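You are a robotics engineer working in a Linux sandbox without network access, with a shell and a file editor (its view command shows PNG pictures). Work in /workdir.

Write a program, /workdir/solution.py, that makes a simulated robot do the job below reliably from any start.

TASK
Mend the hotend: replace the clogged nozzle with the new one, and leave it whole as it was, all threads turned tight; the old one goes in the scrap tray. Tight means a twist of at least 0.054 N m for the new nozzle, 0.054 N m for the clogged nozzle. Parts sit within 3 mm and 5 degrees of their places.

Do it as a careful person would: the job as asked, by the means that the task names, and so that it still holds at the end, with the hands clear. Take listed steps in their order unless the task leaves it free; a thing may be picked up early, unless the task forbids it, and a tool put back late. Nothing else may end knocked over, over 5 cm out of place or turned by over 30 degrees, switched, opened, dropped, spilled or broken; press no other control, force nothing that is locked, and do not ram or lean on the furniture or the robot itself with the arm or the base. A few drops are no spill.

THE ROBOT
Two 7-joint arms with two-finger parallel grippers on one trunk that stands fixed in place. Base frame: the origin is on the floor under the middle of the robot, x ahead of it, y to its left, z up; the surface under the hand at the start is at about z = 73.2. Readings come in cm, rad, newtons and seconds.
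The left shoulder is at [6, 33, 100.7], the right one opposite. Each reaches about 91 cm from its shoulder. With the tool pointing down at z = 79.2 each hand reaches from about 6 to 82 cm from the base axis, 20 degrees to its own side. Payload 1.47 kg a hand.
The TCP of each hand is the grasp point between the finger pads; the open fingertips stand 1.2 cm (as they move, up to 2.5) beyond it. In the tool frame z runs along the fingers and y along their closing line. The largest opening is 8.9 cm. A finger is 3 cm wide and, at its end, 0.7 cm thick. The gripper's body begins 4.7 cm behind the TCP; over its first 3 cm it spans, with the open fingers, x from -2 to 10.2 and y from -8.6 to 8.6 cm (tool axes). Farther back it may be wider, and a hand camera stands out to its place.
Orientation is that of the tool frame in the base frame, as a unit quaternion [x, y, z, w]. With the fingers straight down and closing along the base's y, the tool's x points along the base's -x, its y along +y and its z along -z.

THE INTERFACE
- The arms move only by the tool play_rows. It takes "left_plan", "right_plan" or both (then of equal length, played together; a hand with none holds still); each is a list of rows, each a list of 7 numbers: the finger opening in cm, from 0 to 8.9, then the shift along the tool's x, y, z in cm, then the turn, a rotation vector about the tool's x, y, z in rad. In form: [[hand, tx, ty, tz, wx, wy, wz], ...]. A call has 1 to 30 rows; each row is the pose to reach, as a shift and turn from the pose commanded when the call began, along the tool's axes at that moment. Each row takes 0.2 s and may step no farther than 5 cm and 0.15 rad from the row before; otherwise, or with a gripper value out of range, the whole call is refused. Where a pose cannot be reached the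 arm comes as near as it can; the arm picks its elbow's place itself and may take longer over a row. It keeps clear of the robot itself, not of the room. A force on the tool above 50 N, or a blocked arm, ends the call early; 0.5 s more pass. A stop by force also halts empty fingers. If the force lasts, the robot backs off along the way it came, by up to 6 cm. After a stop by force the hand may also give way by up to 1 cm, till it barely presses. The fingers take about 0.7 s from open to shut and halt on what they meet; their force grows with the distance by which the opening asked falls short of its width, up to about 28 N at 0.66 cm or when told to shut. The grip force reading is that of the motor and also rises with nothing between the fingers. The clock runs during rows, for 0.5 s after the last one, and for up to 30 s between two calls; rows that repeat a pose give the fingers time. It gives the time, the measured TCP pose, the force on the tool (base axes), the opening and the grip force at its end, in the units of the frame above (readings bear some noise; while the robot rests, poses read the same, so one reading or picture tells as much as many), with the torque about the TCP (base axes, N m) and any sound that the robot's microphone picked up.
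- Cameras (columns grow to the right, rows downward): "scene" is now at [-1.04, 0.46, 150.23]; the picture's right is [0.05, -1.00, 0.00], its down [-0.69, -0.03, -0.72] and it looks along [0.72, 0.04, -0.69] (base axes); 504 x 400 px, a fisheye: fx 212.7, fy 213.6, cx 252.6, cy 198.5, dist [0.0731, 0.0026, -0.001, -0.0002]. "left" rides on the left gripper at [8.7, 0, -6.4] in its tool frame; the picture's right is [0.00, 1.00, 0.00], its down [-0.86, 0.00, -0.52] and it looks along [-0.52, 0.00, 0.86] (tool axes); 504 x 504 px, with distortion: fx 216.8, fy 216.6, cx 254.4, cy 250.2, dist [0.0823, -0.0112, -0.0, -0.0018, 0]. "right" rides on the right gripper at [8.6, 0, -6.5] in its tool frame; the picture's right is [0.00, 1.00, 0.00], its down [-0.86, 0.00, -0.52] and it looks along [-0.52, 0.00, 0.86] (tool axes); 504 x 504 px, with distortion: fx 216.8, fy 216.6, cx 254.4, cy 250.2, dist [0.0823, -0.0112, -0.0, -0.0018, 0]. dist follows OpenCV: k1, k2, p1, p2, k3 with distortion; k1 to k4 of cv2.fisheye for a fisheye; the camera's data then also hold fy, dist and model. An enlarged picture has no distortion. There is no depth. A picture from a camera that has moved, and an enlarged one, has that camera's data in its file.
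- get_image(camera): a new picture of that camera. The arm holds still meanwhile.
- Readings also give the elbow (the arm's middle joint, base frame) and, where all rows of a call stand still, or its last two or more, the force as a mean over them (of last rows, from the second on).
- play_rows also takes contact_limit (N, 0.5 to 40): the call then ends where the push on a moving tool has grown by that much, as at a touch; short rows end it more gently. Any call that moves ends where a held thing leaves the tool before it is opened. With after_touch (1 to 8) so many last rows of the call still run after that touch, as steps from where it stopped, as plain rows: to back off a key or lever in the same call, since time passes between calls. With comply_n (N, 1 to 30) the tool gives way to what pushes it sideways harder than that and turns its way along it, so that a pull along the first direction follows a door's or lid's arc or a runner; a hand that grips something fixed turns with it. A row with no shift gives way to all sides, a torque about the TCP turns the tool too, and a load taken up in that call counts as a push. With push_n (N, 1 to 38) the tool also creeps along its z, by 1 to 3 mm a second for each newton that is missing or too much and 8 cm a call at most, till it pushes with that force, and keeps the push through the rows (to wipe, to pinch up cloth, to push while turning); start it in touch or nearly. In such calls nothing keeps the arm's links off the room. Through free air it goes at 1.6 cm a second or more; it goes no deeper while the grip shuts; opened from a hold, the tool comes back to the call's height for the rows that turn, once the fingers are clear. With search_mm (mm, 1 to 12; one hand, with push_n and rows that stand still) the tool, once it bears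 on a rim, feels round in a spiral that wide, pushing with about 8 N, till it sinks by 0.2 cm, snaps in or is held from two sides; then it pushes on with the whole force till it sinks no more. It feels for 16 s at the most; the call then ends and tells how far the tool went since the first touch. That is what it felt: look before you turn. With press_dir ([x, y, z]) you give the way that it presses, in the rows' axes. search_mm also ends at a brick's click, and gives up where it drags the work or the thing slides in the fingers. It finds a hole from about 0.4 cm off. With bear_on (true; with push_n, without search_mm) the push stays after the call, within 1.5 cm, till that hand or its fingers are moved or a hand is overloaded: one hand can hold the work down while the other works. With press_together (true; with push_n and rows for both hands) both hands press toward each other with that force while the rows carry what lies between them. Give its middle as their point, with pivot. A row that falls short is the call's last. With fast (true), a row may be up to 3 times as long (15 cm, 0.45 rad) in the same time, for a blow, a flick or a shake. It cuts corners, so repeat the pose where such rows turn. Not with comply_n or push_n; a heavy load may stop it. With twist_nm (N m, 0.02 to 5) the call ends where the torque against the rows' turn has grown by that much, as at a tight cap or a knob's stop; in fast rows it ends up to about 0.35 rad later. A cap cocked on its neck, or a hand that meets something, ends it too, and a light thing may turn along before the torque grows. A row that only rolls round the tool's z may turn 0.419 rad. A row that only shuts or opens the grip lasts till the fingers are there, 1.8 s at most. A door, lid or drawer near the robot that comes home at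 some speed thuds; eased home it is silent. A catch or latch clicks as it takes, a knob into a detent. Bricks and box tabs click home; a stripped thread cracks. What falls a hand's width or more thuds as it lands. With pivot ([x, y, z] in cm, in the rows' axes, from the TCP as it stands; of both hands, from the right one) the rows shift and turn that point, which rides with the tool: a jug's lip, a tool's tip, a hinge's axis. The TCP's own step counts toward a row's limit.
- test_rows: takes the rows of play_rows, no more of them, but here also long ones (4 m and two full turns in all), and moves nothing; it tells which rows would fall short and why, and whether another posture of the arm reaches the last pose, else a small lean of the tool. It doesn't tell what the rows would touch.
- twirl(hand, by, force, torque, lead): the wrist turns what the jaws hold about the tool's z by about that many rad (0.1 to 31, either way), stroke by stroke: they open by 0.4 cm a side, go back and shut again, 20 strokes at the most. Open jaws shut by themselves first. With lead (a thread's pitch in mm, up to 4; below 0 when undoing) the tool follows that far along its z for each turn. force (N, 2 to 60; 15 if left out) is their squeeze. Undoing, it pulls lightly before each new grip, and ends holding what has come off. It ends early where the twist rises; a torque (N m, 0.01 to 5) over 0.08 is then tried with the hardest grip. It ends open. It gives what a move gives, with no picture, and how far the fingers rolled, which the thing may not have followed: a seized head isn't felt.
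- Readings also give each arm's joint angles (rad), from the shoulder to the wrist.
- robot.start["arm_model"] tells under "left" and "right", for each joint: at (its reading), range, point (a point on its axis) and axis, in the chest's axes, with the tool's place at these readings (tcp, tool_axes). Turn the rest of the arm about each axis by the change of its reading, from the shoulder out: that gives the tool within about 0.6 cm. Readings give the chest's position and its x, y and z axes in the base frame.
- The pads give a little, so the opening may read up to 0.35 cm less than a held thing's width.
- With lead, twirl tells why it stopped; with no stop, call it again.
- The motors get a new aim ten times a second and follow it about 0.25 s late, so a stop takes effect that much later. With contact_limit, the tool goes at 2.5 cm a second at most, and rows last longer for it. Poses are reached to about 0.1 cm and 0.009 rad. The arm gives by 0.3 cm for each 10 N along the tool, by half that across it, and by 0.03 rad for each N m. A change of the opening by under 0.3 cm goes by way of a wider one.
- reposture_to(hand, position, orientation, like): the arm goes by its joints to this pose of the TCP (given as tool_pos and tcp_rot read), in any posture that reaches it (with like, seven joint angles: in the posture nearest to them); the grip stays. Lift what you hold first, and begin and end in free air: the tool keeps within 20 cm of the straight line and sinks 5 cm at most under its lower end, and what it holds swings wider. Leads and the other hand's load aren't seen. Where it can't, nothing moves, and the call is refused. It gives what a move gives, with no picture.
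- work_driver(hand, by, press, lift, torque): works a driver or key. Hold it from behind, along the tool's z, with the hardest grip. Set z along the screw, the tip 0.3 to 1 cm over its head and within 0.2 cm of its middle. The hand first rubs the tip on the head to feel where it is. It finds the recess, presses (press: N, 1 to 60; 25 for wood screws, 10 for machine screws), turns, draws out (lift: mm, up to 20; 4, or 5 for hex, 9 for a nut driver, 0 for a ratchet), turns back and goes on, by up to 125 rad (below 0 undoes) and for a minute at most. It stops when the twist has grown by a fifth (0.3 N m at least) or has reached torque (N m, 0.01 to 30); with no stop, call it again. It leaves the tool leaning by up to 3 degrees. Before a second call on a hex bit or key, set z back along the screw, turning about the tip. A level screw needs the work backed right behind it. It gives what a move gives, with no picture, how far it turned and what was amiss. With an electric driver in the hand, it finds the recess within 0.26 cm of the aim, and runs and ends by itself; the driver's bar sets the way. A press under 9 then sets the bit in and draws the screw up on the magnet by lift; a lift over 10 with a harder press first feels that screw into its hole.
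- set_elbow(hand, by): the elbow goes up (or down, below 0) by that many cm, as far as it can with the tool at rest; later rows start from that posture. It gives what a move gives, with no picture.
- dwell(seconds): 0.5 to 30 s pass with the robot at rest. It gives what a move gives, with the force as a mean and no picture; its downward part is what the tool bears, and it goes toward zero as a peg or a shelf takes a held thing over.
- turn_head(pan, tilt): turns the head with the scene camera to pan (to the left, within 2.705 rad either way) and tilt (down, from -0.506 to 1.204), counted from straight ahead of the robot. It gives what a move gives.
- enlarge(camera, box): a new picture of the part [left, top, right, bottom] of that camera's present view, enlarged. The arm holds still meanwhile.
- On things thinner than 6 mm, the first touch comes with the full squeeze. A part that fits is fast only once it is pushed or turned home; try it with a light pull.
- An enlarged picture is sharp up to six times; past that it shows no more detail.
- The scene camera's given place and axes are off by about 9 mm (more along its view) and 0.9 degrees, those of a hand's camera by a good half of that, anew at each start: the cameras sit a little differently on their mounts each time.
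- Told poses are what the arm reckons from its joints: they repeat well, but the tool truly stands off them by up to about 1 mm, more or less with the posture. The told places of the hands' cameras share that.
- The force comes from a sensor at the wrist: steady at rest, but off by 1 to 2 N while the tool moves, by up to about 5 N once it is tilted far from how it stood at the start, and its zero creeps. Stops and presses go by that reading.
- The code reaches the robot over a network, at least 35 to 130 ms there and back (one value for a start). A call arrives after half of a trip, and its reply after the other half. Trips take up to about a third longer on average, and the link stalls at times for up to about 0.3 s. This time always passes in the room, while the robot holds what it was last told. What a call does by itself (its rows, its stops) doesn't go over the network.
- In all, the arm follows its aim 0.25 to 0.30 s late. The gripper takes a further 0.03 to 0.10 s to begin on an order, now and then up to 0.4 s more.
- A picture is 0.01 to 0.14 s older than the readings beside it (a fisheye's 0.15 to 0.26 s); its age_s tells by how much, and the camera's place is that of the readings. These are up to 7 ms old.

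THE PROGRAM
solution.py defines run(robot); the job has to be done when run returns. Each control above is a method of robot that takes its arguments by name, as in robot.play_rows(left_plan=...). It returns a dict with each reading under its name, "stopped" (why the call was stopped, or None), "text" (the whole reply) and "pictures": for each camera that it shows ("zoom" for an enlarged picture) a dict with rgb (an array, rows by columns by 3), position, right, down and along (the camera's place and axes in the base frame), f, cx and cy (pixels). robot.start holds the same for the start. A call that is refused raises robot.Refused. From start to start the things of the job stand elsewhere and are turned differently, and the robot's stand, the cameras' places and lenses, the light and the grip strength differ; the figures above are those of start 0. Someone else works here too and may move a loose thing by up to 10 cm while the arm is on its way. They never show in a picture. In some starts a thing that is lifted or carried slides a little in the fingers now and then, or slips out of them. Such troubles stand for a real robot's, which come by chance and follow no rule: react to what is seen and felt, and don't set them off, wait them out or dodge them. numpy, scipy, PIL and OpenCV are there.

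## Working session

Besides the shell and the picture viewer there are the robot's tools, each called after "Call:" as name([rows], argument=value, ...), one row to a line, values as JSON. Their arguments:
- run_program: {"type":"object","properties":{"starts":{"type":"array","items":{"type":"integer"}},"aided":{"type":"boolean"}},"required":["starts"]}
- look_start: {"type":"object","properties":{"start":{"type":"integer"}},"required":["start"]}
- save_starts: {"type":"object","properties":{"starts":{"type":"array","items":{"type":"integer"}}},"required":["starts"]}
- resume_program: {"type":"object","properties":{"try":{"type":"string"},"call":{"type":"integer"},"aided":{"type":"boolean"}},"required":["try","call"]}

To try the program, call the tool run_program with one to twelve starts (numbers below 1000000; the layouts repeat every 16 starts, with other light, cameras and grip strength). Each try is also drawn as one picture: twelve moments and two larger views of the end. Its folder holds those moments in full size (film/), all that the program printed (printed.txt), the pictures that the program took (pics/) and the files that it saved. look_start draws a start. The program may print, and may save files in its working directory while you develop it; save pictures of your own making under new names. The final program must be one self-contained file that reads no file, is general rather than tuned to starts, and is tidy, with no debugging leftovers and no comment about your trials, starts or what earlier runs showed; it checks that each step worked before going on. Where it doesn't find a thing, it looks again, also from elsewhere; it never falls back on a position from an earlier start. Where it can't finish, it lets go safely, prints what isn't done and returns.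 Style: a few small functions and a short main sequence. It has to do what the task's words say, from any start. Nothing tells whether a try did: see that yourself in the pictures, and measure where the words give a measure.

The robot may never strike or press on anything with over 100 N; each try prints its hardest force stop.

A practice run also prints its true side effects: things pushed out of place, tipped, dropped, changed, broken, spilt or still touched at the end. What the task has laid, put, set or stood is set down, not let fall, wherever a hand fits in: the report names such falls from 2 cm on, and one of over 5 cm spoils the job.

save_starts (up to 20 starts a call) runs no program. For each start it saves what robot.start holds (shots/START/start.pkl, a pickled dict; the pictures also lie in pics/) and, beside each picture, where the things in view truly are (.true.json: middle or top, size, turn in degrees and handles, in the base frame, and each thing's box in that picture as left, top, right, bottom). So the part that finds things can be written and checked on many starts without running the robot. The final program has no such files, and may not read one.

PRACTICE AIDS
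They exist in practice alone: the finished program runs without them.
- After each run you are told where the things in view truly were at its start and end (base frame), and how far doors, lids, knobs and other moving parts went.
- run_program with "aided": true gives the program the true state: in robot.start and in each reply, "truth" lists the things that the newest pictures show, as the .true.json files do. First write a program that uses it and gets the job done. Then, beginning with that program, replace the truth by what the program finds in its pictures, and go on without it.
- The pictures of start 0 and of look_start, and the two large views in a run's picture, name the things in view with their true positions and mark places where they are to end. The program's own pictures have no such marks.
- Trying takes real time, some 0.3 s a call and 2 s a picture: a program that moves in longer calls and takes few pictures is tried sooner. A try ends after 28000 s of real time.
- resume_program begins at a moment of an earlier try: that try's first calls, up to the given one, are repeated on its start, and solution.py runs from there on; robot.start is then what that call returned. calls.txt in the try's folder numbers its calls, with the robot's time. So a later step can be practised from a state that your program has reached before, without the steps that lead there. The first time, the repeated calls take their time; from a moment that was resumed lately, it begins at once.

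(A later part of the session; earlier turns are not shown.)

```bash
cd /workdir; ls dev; wc -l dev/*.py solution.py; cat dev/a_motion.py
```

```text
a_motion.py
b_shapes.py
b_view.py
build.sh
c_view.py
d_plan.py
e_bench.py
errs.pkl
f_steps.py
fp.py
lg.sh
lib0.py
m.py
mont.py
mv.py
old_b_view.py
snapm.py
sub.py
sv.py
tl.py
z_dev.py
   183 dev/a_motion.py
   161 dev/b_shapes.py
   174 dev/b_view.py
   160 dev/c_view.py
    54 dev/d_plan.py
   178 dev/e_bench.py
   289 dev/f_steps.py
     7 dev/fp.py
    45 dev/lib0.py
    28 dev/m.py
    10 dev/mont.py
    10 dev/mv.py
   174 dev/old_b_view.py
     7 dev/snapm.py
     6 dev/sub.py
    13 dev/sv.py
    63 dev/tl.py
    65 dev/z_dev.py
  1090 solution.py
  2717 total
import contextlib
import functools
import itertools

import cv2
import numpy as np
from numpy.linalg import inv, norm
from scipy.spatial.transform import Rotation

X, Y, Z = np.eye(3)
OPEN, TABLE, HOVER = 8.9, 73.2, 6.0
TORQUE = 0.08
YAWS = np.radians(np.arange(-180, 180, 15))
# How far a fit may shift along and turn about x, y and z.
ON_TABLE, LEVEL, FREE = [1, 1, 0, 0, 0, 0.15], [0.3, 0.3, 0.3, 0, 0, 0.15], [0.3, 0.3, 0.3, 0.2, 0.2, 0.2]
SLID, TIPPED = [0.3, 0.05, 0.3, 0, 0, 0], [0.3, 0.05, 0.3, 0, 0.3, 0]
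CAMERA_SLACK = [0.5, 0.5, 0.5, 0.012, 0.012, 0.012]
# Ranges of log(red / green), log(blue / green) and log(green), each taken against the mat's.
COLOURS = {"mat": ((-0.1, -0.1, -1.2), (0.1, 0.1, 1)), "white": ((0.1, -0.02, -0.6), (0.45, 0.3, 9)),
           "teal": ((-2, 0.05, -2), (-0.12, 0.4, 1)), "red": ((0.8, -0.3, -3), (4, 0.4, 1)),
           "blue": ((-1, 0.45, -2), (0.2, 2, 1)), "brass": ((0.15, -4, -2), (1.1, -0.25, 2)),
           "black": ((-0.1, -0.5, -9), (1.2, 0.4, -1)), "bright": ((0.1, -0.02, 0.15), (0.45, 0.3, 9))}


class Trouble(Exception):
    """A step did not work."""


class NoWay(Trouble):
    """The hand cannot get where it is wanted."""


def turn(vector):
    return cv2.Rodrigues(np.asarray(vector, float))[0]


def turn_of(rot):
    return Rotation.from_matrix(rot).as_rotvec()


def unit(vector):
    return vector / norm(vector, axis=-1, keepdims=True)


def swing(a, b):
    """The least turn that takes direction a to direction b."""
    axis = np.cross(a, b)
    size = norm(axis)
    return axis / max(size, 1e-9) * np.arctan2(size, a @ b)


def pose(pos, rot=np.eye(3)):
    frame = np.eye(4)
    frame[:3, :3], frame[:3, 3] = rot, pos
    return frame


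def apply(frame, points):
    return np.asarray(points) @ frame[:3, :3].T + frame[:3, 3]


def shifted(frame, by):
    return pose(frame[:3, 3] + by, frame[:3, :3])


def apart(a, b):
    """The distance and the angle between two frames."""
    return norm(a[:3, 3] - b[:3, 3]), norm(turn_of(a[:3, :3].T @ b[:3, :3]))


def heading(frame):
    return np.arctan2(frame[1, 0], frame[0, 0])


def pointing(yaw, tilt=0.0):
    """Fingers down, the camera looking toward yaw; a tilt above 0 lowers the camera."""
    return turn(Z * yaw) @ turn(Y * (np.pi - tilt))


def fingertip(gap):
    """How far the fingertips stand beyond the TCP."""
    return np.interp(gap, [0, 1.4, 2.2, 3.2, 5, 6.6, 8.9], [2.45, 2.5, 2.5, 2.45, 2.25, 1.93, 1.2])


class Arm:
    def __init__(self, robot, side):
        self.robot, self.side = robot, side
        self.model = {k: np.array(v) for k, v in robot.start["arm_model"][side].items()}
        self.chest = pose(robot.start["chest position"], np.array(robot.start["chest axes"]).T)
        self.shoulder = apply(self.chest, self.model["point"][0])
        self.read(robot.start)
        self.opening = OPEN
        self.mount = inv(self.tool) @ camera_frame(robot.start["pictures"][side])
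        self.camera_error, self.mat_colour, self.lens = np.eye(4), None, None

    def read(self, reply):
        rot = Rotation.from_quat(reply[self.side + "_tcp_rot"]).as_matrix()
        self.tool = pose(reply[self.side + "_tool_pos"], rot)
        self.joints = np.array(reply[self.side + "_joint angles"])
        self.gap = reply[self.side + "_finger_gap"]
        return reply

    def chain(self, joints):
        """The tool's frame and each joint's point and axis."""
        frame, points, axes = self.chest, [], []
        for point, axis, by in zip(self.model["point"], self.model["axis"], joints - self.model["at"]):
            points.append(apply(frame, point))
            axes.append(frame[:3, :3] @ axis)
            rot = turn(unit(axis) * by)
            frame = frame @ pose(point - rot @ point, rot)
        return frame @ pose(self.model["tcp"], self.model["tool_axes"].T), np.array(points), np.array(axes)

    def posture(self, goal):
        """Joint angles for a tool frame, with the elbow up, or None."""
        joints = np.array([0, 0.4, 0, 1.5, 0, 1.1, 0])
        freedom = np.array([1, 1, 0.02, 1, 1, 1, 0])
        for _ in range(60):
            tool, points, axes = self.chain(joints)
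            tip, along = tool[:3, 3], tool[:3, 2]
            error = np.r_[(goal[:3, 3] - tip) / 30, swing(along, goal[:3, 2])]
            size = norm(error)
            if size < 1e-3:
                break
            slope = np.hstack([np.cross(axes, tip - points) / 30, axes - np.outer(axes @ along, along)]).T
            step = freedom * (slope.T @ np.linalg.solve(slope * freedom @ slope.T + 1e-3 * np.eye(6), error))
            joints = joints + step * min(1, 0.2 / np.abs(step).max())
        joints[6] = turn_of(goal[:3, :3] @ tool[:3, :3].T) @ axes[6]
        low, high = self.model["range"].T
        within = np.all((joints > low + 0.1) & (joints < high - 0.1)) and joints[3] > 0.35
        return joints if size < 1e-3 and within else None

    def travel(self, goal, joints, splits=3):
        """Go by the joints, in shorter stretches if the robot will not go all the way at once."""
        try:
            self.read(self.robot.reposture_to(hand=self.side, position=goal[:3, 3].tolist(), like=joints.tolist(),
                                              orientation=Rotation.from_matrix(goal[:3, :3]).as_quat().tolist()))
        except self.robot.Refused:
            if not splits:
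                raise
            halfway = (self.joints + joints) / 2
            self.travel(self.chain(halfway)[0], halfway, splits - 1)
            self.travel(goal, joints, splits - 1)

    def play(self, rows, **options):
        rows = [[float(self.opening), *map(float, row)] for row in rows]
        return self.read(self.robot.play_rows(**{self.side + "_plan": rows}, **options))

    def move(self, goal, step=2.0, **options):
        """Go along a straight line; tells whether something stopped the move."""
        way = inv(self.tool) @ goal
        way = np.r_[way[:3, 3], turn_of(way[:3, :3])]
        count = int(np.clip(np.ceil(max(norm(way[:3]) / step, norm(way[3:]) / 0.12)), 1, 30))
        return bool(self.play([way * (i + 1) / count for i in range(count)], **options)["stopped"])

    def grip(self, opening):
        self.opening = opening
        self.play(np.zeros((3, 6)))

    def settle(self, goal):
        for _ in range(3):
            miss, angle = apart(self.tool, goal)
            if (miss < 0.025 and angle < 0.006) or self.move(goal, contact_limit=5):
                return

    def twirl(self, by, **options):
        """Gives why the turning stopped, if it did."""
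        reply = self.robot.twirl(hand=self.side, by=by, force=30, lead=float(np.sign(by)), **options)
        return self.read(reply)["stopped"] or ""

    def look(self, target=None, width=None):
        """The camera's whole picture, or an enlarged one of so many cm round the target."""
        self.read(self.robot.dwell(seconds=0.5))
        if target is None:
            picture = self.robot.get_image(camera=self.side)["pictures"][self.side]
            if self.lens is None:
                red, green, blue = picture["rgb"].astype(float).transpose(2, 0, 1)
                self.mat_colour = np.median(picture["rgb"][(green > 1.05 * red) & (green > blue) & (green > 50)], axis=0)
                self.lens = View(picture, self)
            return View(picture, self)
        target = apply(self.lens.told @ inv(self.tool @ self.mount), target)
        side = int(np.clip(width * self.lens.scale(target), 84, 400))
        left, top = np.clip(self.lens.project(target) - side / 2, 0, len(self.lens.rgb) - side).astype(int).tolist()
        return View(self.robot.enlarge(camera=self.side, box=[left, top, left + side, top + side])["pictures"]["zoom"], self)
```

```bash
cd /workdir; cat dev/b_shapes.py dev/c_view.py
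```

```text
# Shapes of the things, each in its own frame with z up from the middle of its foot.

def grid(low, high, step):
    axes = [np.linspace(a, b, int(np.ceil((b - a) / step)) + 1) for a, b in zip(low, high)]
    return np.stack(np.meshgrid(*axes, indexing="ij"), axis=-1).reshape(-1, 3)


def ring(radius, z):
    angles = np.linspace(0, 2 * np.pi, 36, endpoint=False)
    return np.c_[radius * np.cos(angles), radius * np.sin(angles), np.full(36, z)]


def loop(points):
    return list(zip(points, np.roll(points, 1, axis=0)))


def prism(outline, half_width, across=1):
    """The edges of a prism that has this outline and reaches along the axis across."""
    front, back = (np.insert(np.array(outline, float), across, w, axis=1) for w in (-half_width, half_width))
    return loop(front) + loop(back) + list(zip(front, back))


class Box:
    """With lean, its sides in y lean inward by that much for each cm of height."""

    def __init__(self, low, high, lean=0.0):
        self.middle, self.half, self.lean = np.add(high, low) / 2, np.abs(np.subtract(high, low)) / 2, lean
        self.corners = self.middle + self.half * list(itertools.product((-1, 1), repeat=3))

    def distance(self, points):
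        beyond = np.abs(points - self.middle) - self.half
        beyond[..., 1] += self.lean * points[..., 2]
        return norm(np.maximum(beyond, 0), axis=-1) + np.minimum(beyond.max(-1), 0)

    def lines(self, eye):
        return []


class Round:
    def __init__(self, bottom, top, radius, top_radius=None):
        self.heights, self.radii = np.array([bottom, top]), np.array([radius, top_radius or radius])
        self.corners = np.vstack([ring(r, z) for r, z in zip(self.radii, self.heights)])

    def distance(self, points):
        z = points[..., 2]
        aside = np.hypot(points[..., 0], points[..., 1]) - np.interp(z, self.heights, self.radii)
        return np.maximum(aside, np.maximum(self.heights[0] - z, z - self.heights[1]))

    def lines(self, eye):
        radius = self.radii[0] + np.diff(self.radii)[0] / np.diff(self.heights)[0] * (eye[2] - self.heights[0])
        spread = np.arccos(np.clip(radius / np.hypot(*eye[:2]), -1, 1))
        return [[(r * np.cos(a), r * np.sin(a), z) for r, z in zip(self.radii, self.heights)]
                for a in np.arctan2(eye[1], eye[0]) + np.array([-spread, spread])]


class Shape:
    """Solid parts, the lines that show on them, and swatches: (colour, points, weight).

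    A weight below 0 says that the colour is not to be seen at those points.
    """

    def __init__(self, name, parts, lines=(), colour=None, swatches=(), width=None, hold=None):
        self.name, self.parts, self.lines, self.width, self.hold = name, parts, list(lines), width, hold
        self.open = width and min(width + 1.8, OPEN)
        self.round = isinstance(parts[0], Round)
        self.corners = np.vstack([part.corners for part in parts])
        self.bounds = Box(self.corners.min(0), self.corners.max(0))
        self.middle, self.size = self.bounds.middle, 2 * self.bounds.half.max()
        self.swatches = list(swatches)
        if colour:
            dice, reach = np.random.default_rng(0), self.size * 0.15
            inside = np.vstack([(dice.dirichlet(np.full(len(p.corners), 1 / len(p.corners)), 50 // len(parts)) @ p.corners)
                                for p in parts])
            around = dice.uniform(-1, 1, (2000, 3)) * (self.bounds.half + 2 * reach) + self.middle
            around = around[abs(self.distance(around) / reach - 1) < 0.6][:40]
            self.swatches = [(colour, inside, 1), (colour, around, -0.6), ("mat", around, 0.6)]

    def distance(self, points):
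        away = self.bounds.distance(points)
        near = away < 3
        away[near] = np.min([part.distance(points[near]) for part in self.parts], axis=0)
        return away

    def edges(self, eye):
        """Evenly spaced points on the edges, with the edges' directions."""
        lines = np.array([line for part in self.parts for line in part.lines(eye)] + self.lines, float)
        spans = lines[:, 1] - lines[:, 0]
        lengths = norm(spans, axis=1)
        ends = np.cumsum(lengths)
        places = (np.arange(400) + 0.5) / 400 * ends[-1]
        index = np.searchsorted(ends, places)
        return lines[index, 1] - unit(spans[index]) * (ends[index] - places)[:, None], unit(spans[index])


def rims(*circles):
    return [line for radius, z in circles for line in loop(ring(radius, z))]


def nozzle(name, colour):
    parts = [Round(0, 0.22, 0.19, 0.29), Round(0.22, 1.58, 0.29), Round(1.58, 2.54, 0.67), Round(2.54, 3.06, 0.3),
             Round(3.06, 3.5, 0.3, 0.06)]
    return Shape(name, parts, rims((0.19, 0), (0.67, 1.58), (0.67, 2.54), (0.06, 3.5)), colour, width=1.4, hold=(2.07, 0.35))


def tray_outline(z):
    return np.array([(x * (5.1 + 0.9 * np.cos(a)), y * (3.6 + 0.9 * np.sin(a)), z)
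                     for x, y in ((1, 1), (-1, 1), (-1, -1), (1, -1)) for a in np.linspace(0, np.pi / 2, 4)[::x * y]])


def leaflet_face(xs, zs):
    return np.array([(x, 0.566 * z - 15, z) for x, z in itertools.product(xs, zs)])


NEW, OLD = nozzle("new nozzle", "brass"), nozzle("clogged nozzle", "black")
COVER = Shape("heater cover", [Round(0, 2.47, 1.11)], rims((1.11, 0), (0.8, 0), (1.11, 2.47), (0.38, 2.47)), "red",
              width=2.2, hold=(1.6, 0.7))
DUCT = Shape("fan duct", [Box((-3.3, -1.6, 0), (-1.42, 1.6, 3.9)), Box((1.42, -1.6, 0), (3.3, 1.6, 3.9)),
                          Box((-3.3, -1.6, 3.57), (3.3, 1.6, 3.9))],
             rims((0.72, 3.9)) + prism([(-3.3, 0), (-1.42, 0), (-1.42, 3.57), (1.42, 3.57), (1.42, 0), (3.3, 0),
                                        (3.3, 3.9), (-3.3, 3.9)], 1.6), "white", width=6.6, hold=(2.8, 0.95))
HOTEND = Shape("hotend", [Box((-6, -5, 0), (6, 5, 0.5)), Box((-8.6, -1.2, 0), (8.6, 1.2, 0.6)),
                          Box((-5.2, -1.8, 0), (5.2, 1.8, 3.6)), Box((-3.6, -2.3, 0), (3.6, 2.3, 5.6)),
                          Box((-1.9, -3.1, 0), (1.9, 3.1, 5)), Box((-2.7, -0.2, 0), (2.7, 0.2, 6.4)),
                          Round(5.6, 6.55, 1.1), Round(6.55, 7.75, 0.75)],
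               swatches=[("teal", grid((-3.3, -2.1, 3.5), (3.3, 2.1, 5.5), 1.5), 1), ("mat", ring(11, 0), 1),
                         ("bright", grid((-3, -1.3, 9.5), (3, 1.3, 9.5), 1), 1),
                         ("mat", grid((-5.5, -4.5, 0.5), (5.5, 4.5, 0.5), 2), -1)])
BLOCK = Shape("nozzle holder", [Box((-5, -1.8, 0), (5, 1.8, 2))], prism([(-5, 0), (5, 0), (5, 2), (-5, 2)], 1.8), "blue")
TRAY = Shape("scrap tray", [Box((-6, -4.5, 0), (6, 4.5, 0.4))] + [
    wall for s in (-1, 1) for wall in (Box((5.6 * s, -4.5, 0), (6 * s, 4.5, 2.8)), Box((-6, 4.1 * s, 0), (6, 4.5 * s, 2.8)))],
    loop(tray_outline(2.8)) + loop(tray_outline(0)),
    swatches=[("red", grid((-5.4, -3.9, 2.5), (5.4, 3.9, 2.5), 1.5), 1), ("red", tray_outline(2.5) * [1.15, 1.2, 1], -1)])
LEAFLET = Shape("leaflet", [Box((-21, -15, 0), (21, 15, 26.5), lean=0.566)],
                loop(leaflet_face((-21, 21), (0, 26.5))[[0, 1, 3, 2]]),
                swatches=[("white", leaflet_face(range(-20, 21, 5), range(1, 26, 6)), 1),
                          ("white", leaflet_face(range(-20, 21, 2), [1.2]), 1),
                          ("white", leaflet_face((-20.3, 20.3), range(1, 26, 2)), 1),
                          ("white", leaflet_face((-23, -21.8, 21.8, 23), range(0, 26, 2)), -1),
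                          ("mat", grid((-21, -16.2, 0), (21, -16.2, 0), 2), 1)])
IDLE_HAND = Shape("other hand", [Box((-8, -10, -35), (11, 10, 3))])
SEAT_HEIGHTS = {DUCT: 5.6, COVER: 6.55, OLD: 6.2, NEW: 6.2}
# How far over its seat a nozzle rests on its thread before it is turned in.
THREAD = 0.3
# The push that seats a part, and the rims that it has to pass: (height over its seat, play).
FITS = {DUCT: (14, [(0.6, 0.08)]), COVER: (5, [(2.2, 0.1), (1.1, 0.05)]), NEW: (3, [(1.5, 0.12)])}


@functools.lru_cache(maxsize=None)
def hand(gap):
    """The hand in the tool's frame, and points on it with the room that each is to have."""
    g, tip = gap / 2, fingertip(gap)
    parts = [Box((-2.8, -4.8, -16), (2.8, 4.8, -4.7)), Box((-5.5, -1.6, -13), (-2, 1.6, -7.5)),
             Box((7.4, -1.3, -9), (10.2, 1.3, -4.5)), Box((3, -0.5, -12), (7.4, 0.5, -8)), Box((-5, -5, -28), (5, 5, -15))]
    for s in (-1, 1):
        parts += [Box((-1.5, g * s, tip - 3.3), (1.5, (g + 0.75) * s, tip)),
                  Box((-1.5, g * s, tip - 6), (1.5, (g + 2.2) * s, tip - 3.3)),
                  Box((-1.5, g * s, -8), (1.5, min(g + 5.2, 8.6) * s, tip - 6))]
    points = np.vstack([grid(p.corners[0], p.corners[-1], max(0.5, p.half.max() / 2.5)) for p in parts])
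    return Shape("hand", parts[5:]), points, 0.08 + 0.08 * (tip - points[:, 2])


# Seeing.

def camera_frame(picture):
    axes = np.array([picture[k] for k in ("right", "down", "along")]).T
    return pose(picture["position"], Rotation.from_matrix(axes).as_matrix())


class View:
    """A picture of an arm's camera. It shares that camera's error: its true frame in the told one."""

    def __init__(self, picture, arm):
        self.rgb = cv2.GaussianBlur(picture["rgb"].astype(np.float32), (0, 0), 0.8)
        tones = np.log((self.rgb + 4) / (arm.mat_colour + 4), dtype=np.float32)
        self.tones = np.dstack([tones[..., 0] - tones[..., 1], tones[..., 2] - tones[..., 1], tones[..., 1]])
        self.tool, self.told, self.error = arm.tool, arm.tool @ arm.mount, arm.camera_error
        self.fingers = (hand(round(arm.gap, 1))[0], self.tool)
        self.focal = np.array([picture["f"], picture.get("fy", picture["f"])])
        self.centre = np.array([picture["cx"], picture["cy"]])
        self.dist = picture.get("dist", np.zeros(2))

    def eye(self):
        return (self.told @ self.error)[:3, 3]

    def scale(self, point):
        """Pixels for each cm."""
        return self.focal[0] / norm(point - self.eye())

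    def project(self, points, error=None):
        frame = self.told @ (self.error if error is None else error)
        local = (np.asarray(points) - frame[:3, 3]) @ frame[:3, :3]
        flat = local[..., :2] / np.maximum(local[..., 2:], 0.1)
        r2 = np.minimum((flat ** 2).sum(-1, keepdims=True), 3)
        return flat * (1 + r2 * (self.dist[0] + r2 * self.dist[1])) * self.focal + self.centre

    def mask(self, colour):
        return cv2.inRange(self.tones, *COLOURS[colour]).astype(np.float32) / 255

    def shows(self, colour, points, blur=1.0):
        """How far the picture has this colour at these points, from 0 to 1."""
        return sample(cv2.GaussianBlur(self.mask(colour), (0, 0), blur), self.project(points))


def sample(image, pixels):
    pixels = np.clip(pixels, -9, 9999).astype(np.float32)
    flat = np.resize(pixels, (-(-pixels.size // 2000), 1000, 2))
    values = cv2.remap(image, flat, None, cv2.INTER_LINEAR).reshape(-1, *image.shape[2:])
    return values[:pixels.size // 2].reshape(pixels.shape[:-1] + image.shape[2:])


def distance(things, points):
    return np.min([shape.distance(apply(inv(frame), points)) for shape, frame in things], axis=0)


def in_sight(points, eye, things):
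    rays = points + unit(eye - points) * np.geomspace(0.04, 9, 28)[:, None, None]
    return distance(things, rays).min(0) > -0.012


def spot(shape, views, places, rots, floor=-np.inf):
    """By colour, the best frame for each turn, with its middle at one of the places: (merit, frame), best first."""
    colour, blur = shape.swatches[0][0], shape.bounds.half.min() / 2
    merit = np.min([v.shows(colour, places, np.clip(blur * v.scale(places.mean(0)), 1, 12)) for v in views], axis=0)
    places = places[np.argsort(-merit)[:np.clip(np.sum(merit > 0.25 * merit.max()), 1, 2500)]]
    merit = 1.0 * (places[:, 2:] + ((shape.corners - shape.middle) @ rots[:, 2].T).min(0) > floor)
    for view, (colour, points, weight) in itertools.product(views, shape.swatches):
        share = view.shows(colour, places[:, None, None] + (points - shape.middle) @ rots.transpose(0, 2, 1)).mean(-1)
        merit *= (1 - max(weight, 0) + weight * share) ** (1 / len(views))
    found = [(m.max(), pose(places[m.argmax()] - rot @ shape.middle, rot)) for m, rot in zip(merit.T, rots)]
    return sorted(found, key=lambda item: -item[0])


def overlap(shape, frame, view):
    """How well the shape's outline matches the patch of its colour, from 0 to 1."""
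    mask = view.mask(shape.swatches[0][0])
    drawn = np.zeros_like(mask)
    for part in shape.parts:
        cv2.fillConvexPoly(drawn, cv2.convexHull(np.rint(view.project(apply(frame, part.corners))).astype(np.int32)), 1)
    near = cv2.blur(drawn, (int(0.6 * shape.size * view.scale(frame[:3, 3])) + 1,) * 2) > 1e-4
    return (drawn * mask).sum() / (np.maximum(drawn, mask * near).sum() + 1)


def hunt(view, pixels, normals, reach):
    """The shift in the picture that lays these edge points best on edges of their direction."""
    steps = np.arange(-reach, reach + 1, 3)
    shifts = np.stack(np.meshgrid(steps, steps), axis=-1).reshape(-1, 1, 2)
    spots, across = pixels[::2] + shifts, 2.5 * normals[::2]
    contrast = norm(sample(view.rgb, spots + across) - sample(view.rgb, spots - across), axis=2)
    merit = np.sqrt(np.minimum(contrast, 60)).mean(1).reshape(len(steps), -1)
    return shifts[cv2.GaussianBlur(merit, (0, 0), 0.8).argmax(), 0]


def match_edges(shape, frame, view, others, reach, roam=0):
    """For each edge point in sight: the point, its normal in the picture, the edge found and its weight."""
    points, ways = shape.edges(apply(inv(frame), view.eye()))
    pixels = view.project(apply(frame, points))
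    keep = in_sight(apply(frame, points), view.eye(), [(shape, frame), view.fingers, *others])
    keep &= np.all((pixels > reach + 4) & (pixels < np.array(view.rgb.shape[1::-1]) - reach - 4), axis=1)
    keep[0] |= not keep.any()
    points, ways, pixels = points[keep], ways[keep], pixels[keep]
    along = unit(view.project(apply(frame, points + 0.01 * ways)) - pixels + 1e-9)
    normals = along[:, ::-1] * [1, -1]
    if roam:
        pixels = pixels + hunt(view, pixels, normals, roam)
    offsets = np.arange(-reach - 2, reach + 3)
    spots = pixels[:, None] + normals[:, None] * offsets[:, None]
    colours = np.mean([sample(view.rgb, spots + along[:, None] * k) for k in (-1.5, 0, 1.5)], axis=0)
    slope = norm(colours[:, 2:] - colours[:, :-2], axis=2)
    left, mid, right = slope[:, :-2], slope[:, 1:-1], slope[:, 2:]
    merit = np.sqrt(mid) * ((mid >= left) & (mid > right)) * np.exp(-0.7 * (offsets[2:-2] / reach) ** 2)
    pick = np.arange(len(points)), merit.argmax(1)
    fine = 0.5 * (right - left)[pick] / np.maximum((2 * mid - left - right)[pick], 1e-6)
    found = pixels + normals * (pick[1] - reach + np.clip(fine, -0.5, 0.5))[:, None]
    weight = np.clip((mid[pick] - 5) / 15, 0, 1) * (merit[pick] > 0) / max(len(points), 60)
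    return points, normals, found, weight


def fit(shape, frame, views, slack, others=(), roam=0, axes=np.eye(3), calibrate=False):
    """Lay a shape's edges on the pictures'. Gives the least share of edges found in a view, and its frame.

    slack: how far it may be off, as shifts along and turns about the axes. others: things that may hide it.
    roam: how many pixels it may be off. With calibrate, the camera's error is fitted too and kept.
    """
    slack = np.r_[slack, CAMERA_SLACK if calibrate else []]
    centre, error = pose(apply(frame, shape.middle), axes), views[0].error.copy()

    def frames(change):
        change = change * slack
        moved = centre @ pose(change[:3], turn(change[3:6])) @ inv(centre) @ frame
        return moved, error @ pose(change[6:9], turn(change[9:])) if calibrate else None

    def misses(change):
        moved, camera = frames(change)
        return [((view.project(apply(moved, points), camera) - found) * normals).sum(1)
                for view, (points, normals, found, _) in zip(views, matches)]

    change = np.zeros(len(slack))
    widest = max(3, 0.3 * views[0].scale(frame[:3, 3]))
    for reach, roam in zip(np.minimum((12, 10, 7, 5, 3, 3), int(widest)), (roam, roam // 3, 0, 0, 0, 0)):
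        matches = [match_edges(shape, frames(change)[0], view, others, reach, roam) for view in views]
        trust = 40 * np.concatenate([m[3] for m in matches])
        for lenience in (max(roam, 1), 1, 1):
            miss = np.concatenate(misses(change))
            slope = np.array([np.concatenate(misses(change + d)) - miss for d in 1e-3 * np.eye(len(slack))]) * 1e3
            weight = trust / (1 + (miss / (0.4 * reach * lenience)) ** 2) ** 2
            change -= np.linalg.solve(slope * weight @ slope.T + np.eye(len(slack)), slope @ (weight * miss) + change)
        if calibrate:
            views[0].error[:] = frames(change)[1]
    return min(m[3] @ (np.abs(miss) < 2) for m, miss in zip(matches, misses(change))), frames(change)[0]


def best_fit(shape, starts, views, slacks, **options):
    """The best of the fits from several frames. Earlier frames and slacks have the benefit of the doubt."""
    fits = []
    for (i, start), (j, slack) in itertools.product(enumerate(starts), enumerate(slacks)):
        share, frame = fit(shape, start, views, slack, **options)
        merit = share * np.mean([overlap(shape, frame, view) for view in views])
        fits.append((merit * 0.9 ** (min(i, 1) + j), merit, frame))
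    return max(fits, key=lambda item: item[0])[1:]
```

```bash
cd /workdir; cat dev/d_plan.py dev/e_bench.py
```

```text
# Ways to look at, grasp and place things: lists of (cost, tool frame).

def rests(shape):
    """The turns in which a thing may rest."""
    spins = np.array([turn(Z * yaw) for yaw in YAWS])
    if shape.hold is None:
        return np.array([turn(Z * yaw) for yaw in np.radians(np.arange(0, 360 if shape is LEAFLET else 180, 6))])
    if shape.round:
        return np.array([np.eye(3), *(spins @ turn(X * np.pi / 2)), *[turn(X * np.pi)] * (shape is COVER)])
    return np.vstack([spins[:12], spins @ turn(X * np.pi / 2), spins[:12] @ turn(X * np.pi)])


def viewpoints(target, reach, mount):
    ways = itertools.product(YAWS[::2], (0, -0.3, 0.3, -0.6), (1, 1.3, 1.7))
    return [(abs(tilt) + far, pose(target - pointing(yaw, tilt) @ apply(mount, Z * reach * far), pointing(yaw, tilt)))
            for yaw, tilt, far in ways]


def grasps(shape, frame):
    """Each with a level closing line, and as nearly from above the thing's top as may be."""
    axis, (height, depth) = frame[:3, 2], shape.hold
    across = np.cross(axis, Z) if shape.round else frame[:3, 0]
    yaws = np.arctan2(across[1], across[0]) + np.array([-0.5, 0.5]) * np.pi
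    options = []
    for yaw, tilt, aside in itertools.product(YAWS if shape.round and abs(axis[2]) > 0.97 else yaws,
                                              np.radians([0, -10, 10, -20, 20, -30, 30, -45, -60]),
                                              (0, -0.4, 0.4, -0.7, 0.7, -0.9, 0.9, -1.1, 1.1)):
        rot = pointing(yaw, tilt)
        tool = pose(apply(frame, Z * height) - rot @ (aside, 0, fingertip(shape.width) - depth), rot)
        options.append((2 * tilt ** 2 + 2 * np.arccos(np.clip(-rot[:, 2] @ axis, -1, 1)) ** 2 + abs(aside), tool))
    return options


def squared(shape, held):
    """A thing's frame in the tool's, once the pads have squared and centred it."""
    axis, point = held[:3, 2 if shape.round else 0], Z * shape.hold[0]
    rot = turn(swing(axis, unit(axis * ((1, 0, 1) if shape.round else Y)))) @ held[:3, :3]
    return pose(apply(held, point) * (1, 0, 1) - rot @ point, rot)


def placings(shape, held, places, spins, leans):
    """Each of the three lists holds (cost, value). Spin is the thing's heading, lean its angle from upright."""
    upright = np.arctan2(-held[0, 2], -held[2, 2])
    own = heading(pointing(0, upright) @ held[:3, :3])
    options = []
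    for (spin_cost, spin), (lean_cost, lean) in itertools.product(spins, leans):
        rot = pointing(spin - own, upright + lean)
        frame = pose(np.zeros(3), rot) @ held
        foot = np.r_[apply(frame, shape.middle)[:2], apply(frame, shape.corners)[:, 2].min()]
        if rot[2, 2] < 0.1:
            options += [(cost + spin_cost + lean_cost, pose(place - foot, rot)) for cost, place in places]
    return options


class Bench:
    """What is known of the bench, and the working arm's moves over it."""

    def __init__(self, robot):
        self.arm, self.idle = Arm(robot, "left"), Arm(robot, "right")
        self.table, self.things, self.seats, self.fallen = TABLE, {}, {}, set()
        self.load = self.grasped = self.held = self.mat = self.space = None

    # Moving among the things.

    def others(self, *spared):
        return [item for item in self.things.items() if item[0] not in spared]

    def room(self, tool, gap, spared=None, floor=0.0):
        """The room that the hand has to spare; below 0 it may touch.

        With a floor, the hand is to be in free air: its load counts too, and the leaflet gets a wide berth.
        """
        _, points, needed = hand(round(gap, 1))
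        if floor and self.load:
            points = np.vstack([points, apply(self.held, self.load.corners[::3])])
            needed = np.r_[needed, np.zeros(len(points) - len(needed))]
        points = apply(tool, points)
        over_table = (points[:, 2] - needed).min() - self.table - floor
        if over_table < 0:
            return over_table
        return min((distance([thing], points) - needed).min() - 1.5 * (floor and thing[0] is LEAFLET)
                   for thing in self.others(spared))

    def choose(self, options, gaps=(), spared=None, test=None, squeeze=0.0):
        """The cheapest tool frame within reach, or None. With gaps it lies among the things, else in free air."""
        best, least = None, np.inf
        options = [(cost + 0.04 * apart(tool, self.arm.tool)[1], tool) for cost, tool in options]
        for cost, tool in sorted(options, key=lambda option: option[0]):
            if cost > least:
                break
            room = min((self.room(tool, gap, spared) for gap in gaps), default=9)
            free = shifted(tool, Z * HOVER * bool(gaps))
            if room < -squeeze or self.room(free, max(gaps, default=self.arm.gap), spared, floor=4) < 0.8:
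                continue
            cost += 0.5 * max(0.8 - room, 0) + 30 * max(-room, 0)
            if cost < least and all(self.arm.posture(f) is not None for f in (tool, free)) and (not test or test(tool)):
                best, least = tool, cost
        return best

    def clear(self, start, end):
        """Whether the hand and the forearm have room all the way between two postures."""
        for joints in np.linspace(start, end, int(np.abs(end - start).max() / 0.08) + 3)[1:-1]:
            tool, points, _ = self.arm.chain(joints)
            forearm = np.linspace(points[3], points[4], 6)
            if self.room(tool, self.arm.gap, floor=3) < 0.3 or distance(self.others(), forearm).min() < 7:
                return False
        return True

    def go(self, goal):
        """Travel through free air, by way of higher places if need be."""
        if goal is None:
            raise NoWay("there is no room for the hand within its reach")
        arm = self.arm
        stops = [shifted(frame, (Z + 0.4 * unit((arm.shoulder - frame[:3, 3]) * (1, 1, 0))) * rise)
                 for rise in (5, 12, 22) for frame in (arm.tool, goal)]
        *stops, end = [stop for stop in ((frame, arm.posture(frame)) for frame in stops + [goal]) if stop[1] is not None]
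        for route in (r + (end,) for count in range(3) for r in itertools.permutations(stops, count)):
            postures = [arm.joints] + [joints for _, joints in route]
            if all(map(self.clear, postures, postures[1:])):
                for stop in route:
                    arm.travel(*stop)
                    self.check_load()
                return
        raise NoWay("there is no free way for the arm")

    def move(self, goal, **options):
        stopped = self.arm.move(goal, **options)
        self.check_load()
        return stopped

    def check_load(self):
        if self.load and self.arm.gap < self.load.width - 0.45:
            lost, self.load = self.load, None
            self.fallen.add(lost)
            raise Trouble(f"the {lost.name} slipped out of the fingers")

    def rise(self):
        """Go straight up till the hand and its load are in free air."""
        for by in np.arange(0, 13.0):
            goal = shifted(self.arm.tool, Z * by)
            if self.room(goal, self.arm.gap, floor=4) > 1.2:
                break
        if by:
            self.move(goal, step=0.8)

    # Finding things.

    def sight(self, shape, views):
        """Where over the mat the thing most seems to be in all of these views: (merit, frame)."""
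        margin, step = (18, 1.5) if shape is LEAFLET else (0, min(0.6, shape.size / 10))
        places = grid(self.mat.min(0) - (margin, margin, 0), self.mat.max(0) + (margin, margin, 0), step)
        places[:, 2] = self.table
        heights = np.arange(0.7, 11, 0.7) if shape.hold and len(views) > 1 else [shape.middle[2]]
        return spot(shape, views, np.vstack([places + Z * height for height in heights]), rests(shape))[0]

    def sight_in_any(self, shape, views):
        return max((self.sight(shape, [view]) for view in views), key=lambda found: found[0])

    def map_mat(self, views):
        """Note the points of the mat, and the free space round each."""
        places = grid((10, -70, self.table), (110, 70, self.table), 1)
        seen = np.max([view.shows("mat", places) for view in views], axis=0).reshape(101, 141) > 0.7
        labels = cv2.connectedComponents(seen.astype(np.uint8), connectivity=4)[1]
        if not labels.any():
            raise Trouble("the mat is not in sight")
        mat = labels == np.bincount(labels[labels > 0]).argmax()
        self.mat, self.space = places[mat.ravel()], cv2.distanceTransform(mat.astype(np.uint8), cv2.DIST_L2, 5)[mat]

    def look_at(self, target, reach, width=None, unlike=()):
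        """A view of the target from a side that is not that of the given views."""
        def suits(tool):
            eye = apply(tool, self.arm.mount[:3, 3])
            return (all(unit(eye - target) @ unit(view.eye() - target) < 0.8 for view in unlike)
                    and distance(fixed, target + unit(eye - target) * np.arange(3, 16.0)[:, None]).min() > 0.8)

        fixed = self.others(DUCT, COVER, OLD, NEW, TRAY)
        self.go(self.choose(viewpoints(target, reach, self.arm.mount), test=suits))
        return self.arm.look(target, width) if width else self.arm.look()

    def guesses(self, shape):
        """Where a thing may be: where it was last, then what wider views from several sides suggest."""
        if shape in self.things:
            yield self.things[shape]
        self.things.pop(shape, None)
        views = []
        for _ in range(3):
            views.append(self.look_at(apply(self.things[HOTEND], Z * 10), 22, unlike=views))
            for group in [[view, views[-1]] for view in views[:-1]] + [views[-1:]]:
                merit, frame = self.sight(shape, group)
                if merit > 0.04:
                    yield frame

    def locate(self, shape):
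        """Find a loose thing's frame in two close views."""
        if not self.load and self.arm.opening < OPEN:
            self.arm.grip(OPEN)
        for guess in self.guesses(shape):
            middle, views = apply(guess, shape.middle), []
            try:
                for _ in range(2):
                    views.append(self.look_at(middle, 14 + shape.size, shape.size + 7, views))
            except NoWay:
                continue
            places = grid((*middle[:2] - 4, self.table), (*middle[:2] + 4, self.table + 11), shape.size / 14)
            starts = [guess] + [frame for _, frame in spot(shape, views, places, rests(shape), self.table - 0.4)[:4]]
            slacks = (LEVEL, FREE) if shape.hold else [LEVEL]
            merit, frame = best_fit(shape, starts, views, slacks, others=self.others(shape), roam=15)
            if merit > 0.12:
                self.things[shape] = frame
                return frame
        raise Trouble(f"the {shape.name} is not to be found")

    def still_there(self, shape):
        frame = self.things[shape]
        view = self.arm.look(apply(frame, shape.middle), shape.size + 5)
        merit, now = best_fit(shape, [frame], [view], [ON_TABLE], others=self.others(shape), roam=9)
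        return merit > 0.08 and apart(frame, now)[0] < 0.2 + shape.size / 25

    def look_in_hand(self):
        """See how the load lies in the fingers. One view judges depth badly, so a slide is taken to be mostly upright."""
        shape, grip = self.load, Z * self.load.hold[0]
        view = self.arm.look(apply(self.arm.tool @ self.held, shape.middle), shape.size + 3.5)
        places = apply(view.tool, grid((-2.5, 0, 0), (2.5, 0, 5), 0.2))
        rots = np.array([view.tool[:3, :3] @ turn(Y * a) @ self.held[:3, :3] for a in np.arange(-1.2, 1.3, 0.2)])
        starts = [view.tool @ self.held] + [frame for _, frame in spot(shape, [view], places, rots)[:2]]
        merit, frame = best_fit(shape, starts, [view], (SLID, TIPPED), axes=view.tool[:3, :3], roam=9)
        if merit > 0.12:
            ray = unit(apply(frame, grip) - view.eye())
            slide, stiff = apply(frame, grip) - apply(view.tool @ self.grasped, grip), ray * (16, 16, 1)
            self.held = inv(view.tool) @ shifted(frame, -ray * (stiff @ slide) / (stiff @ ray + 1.5))
```

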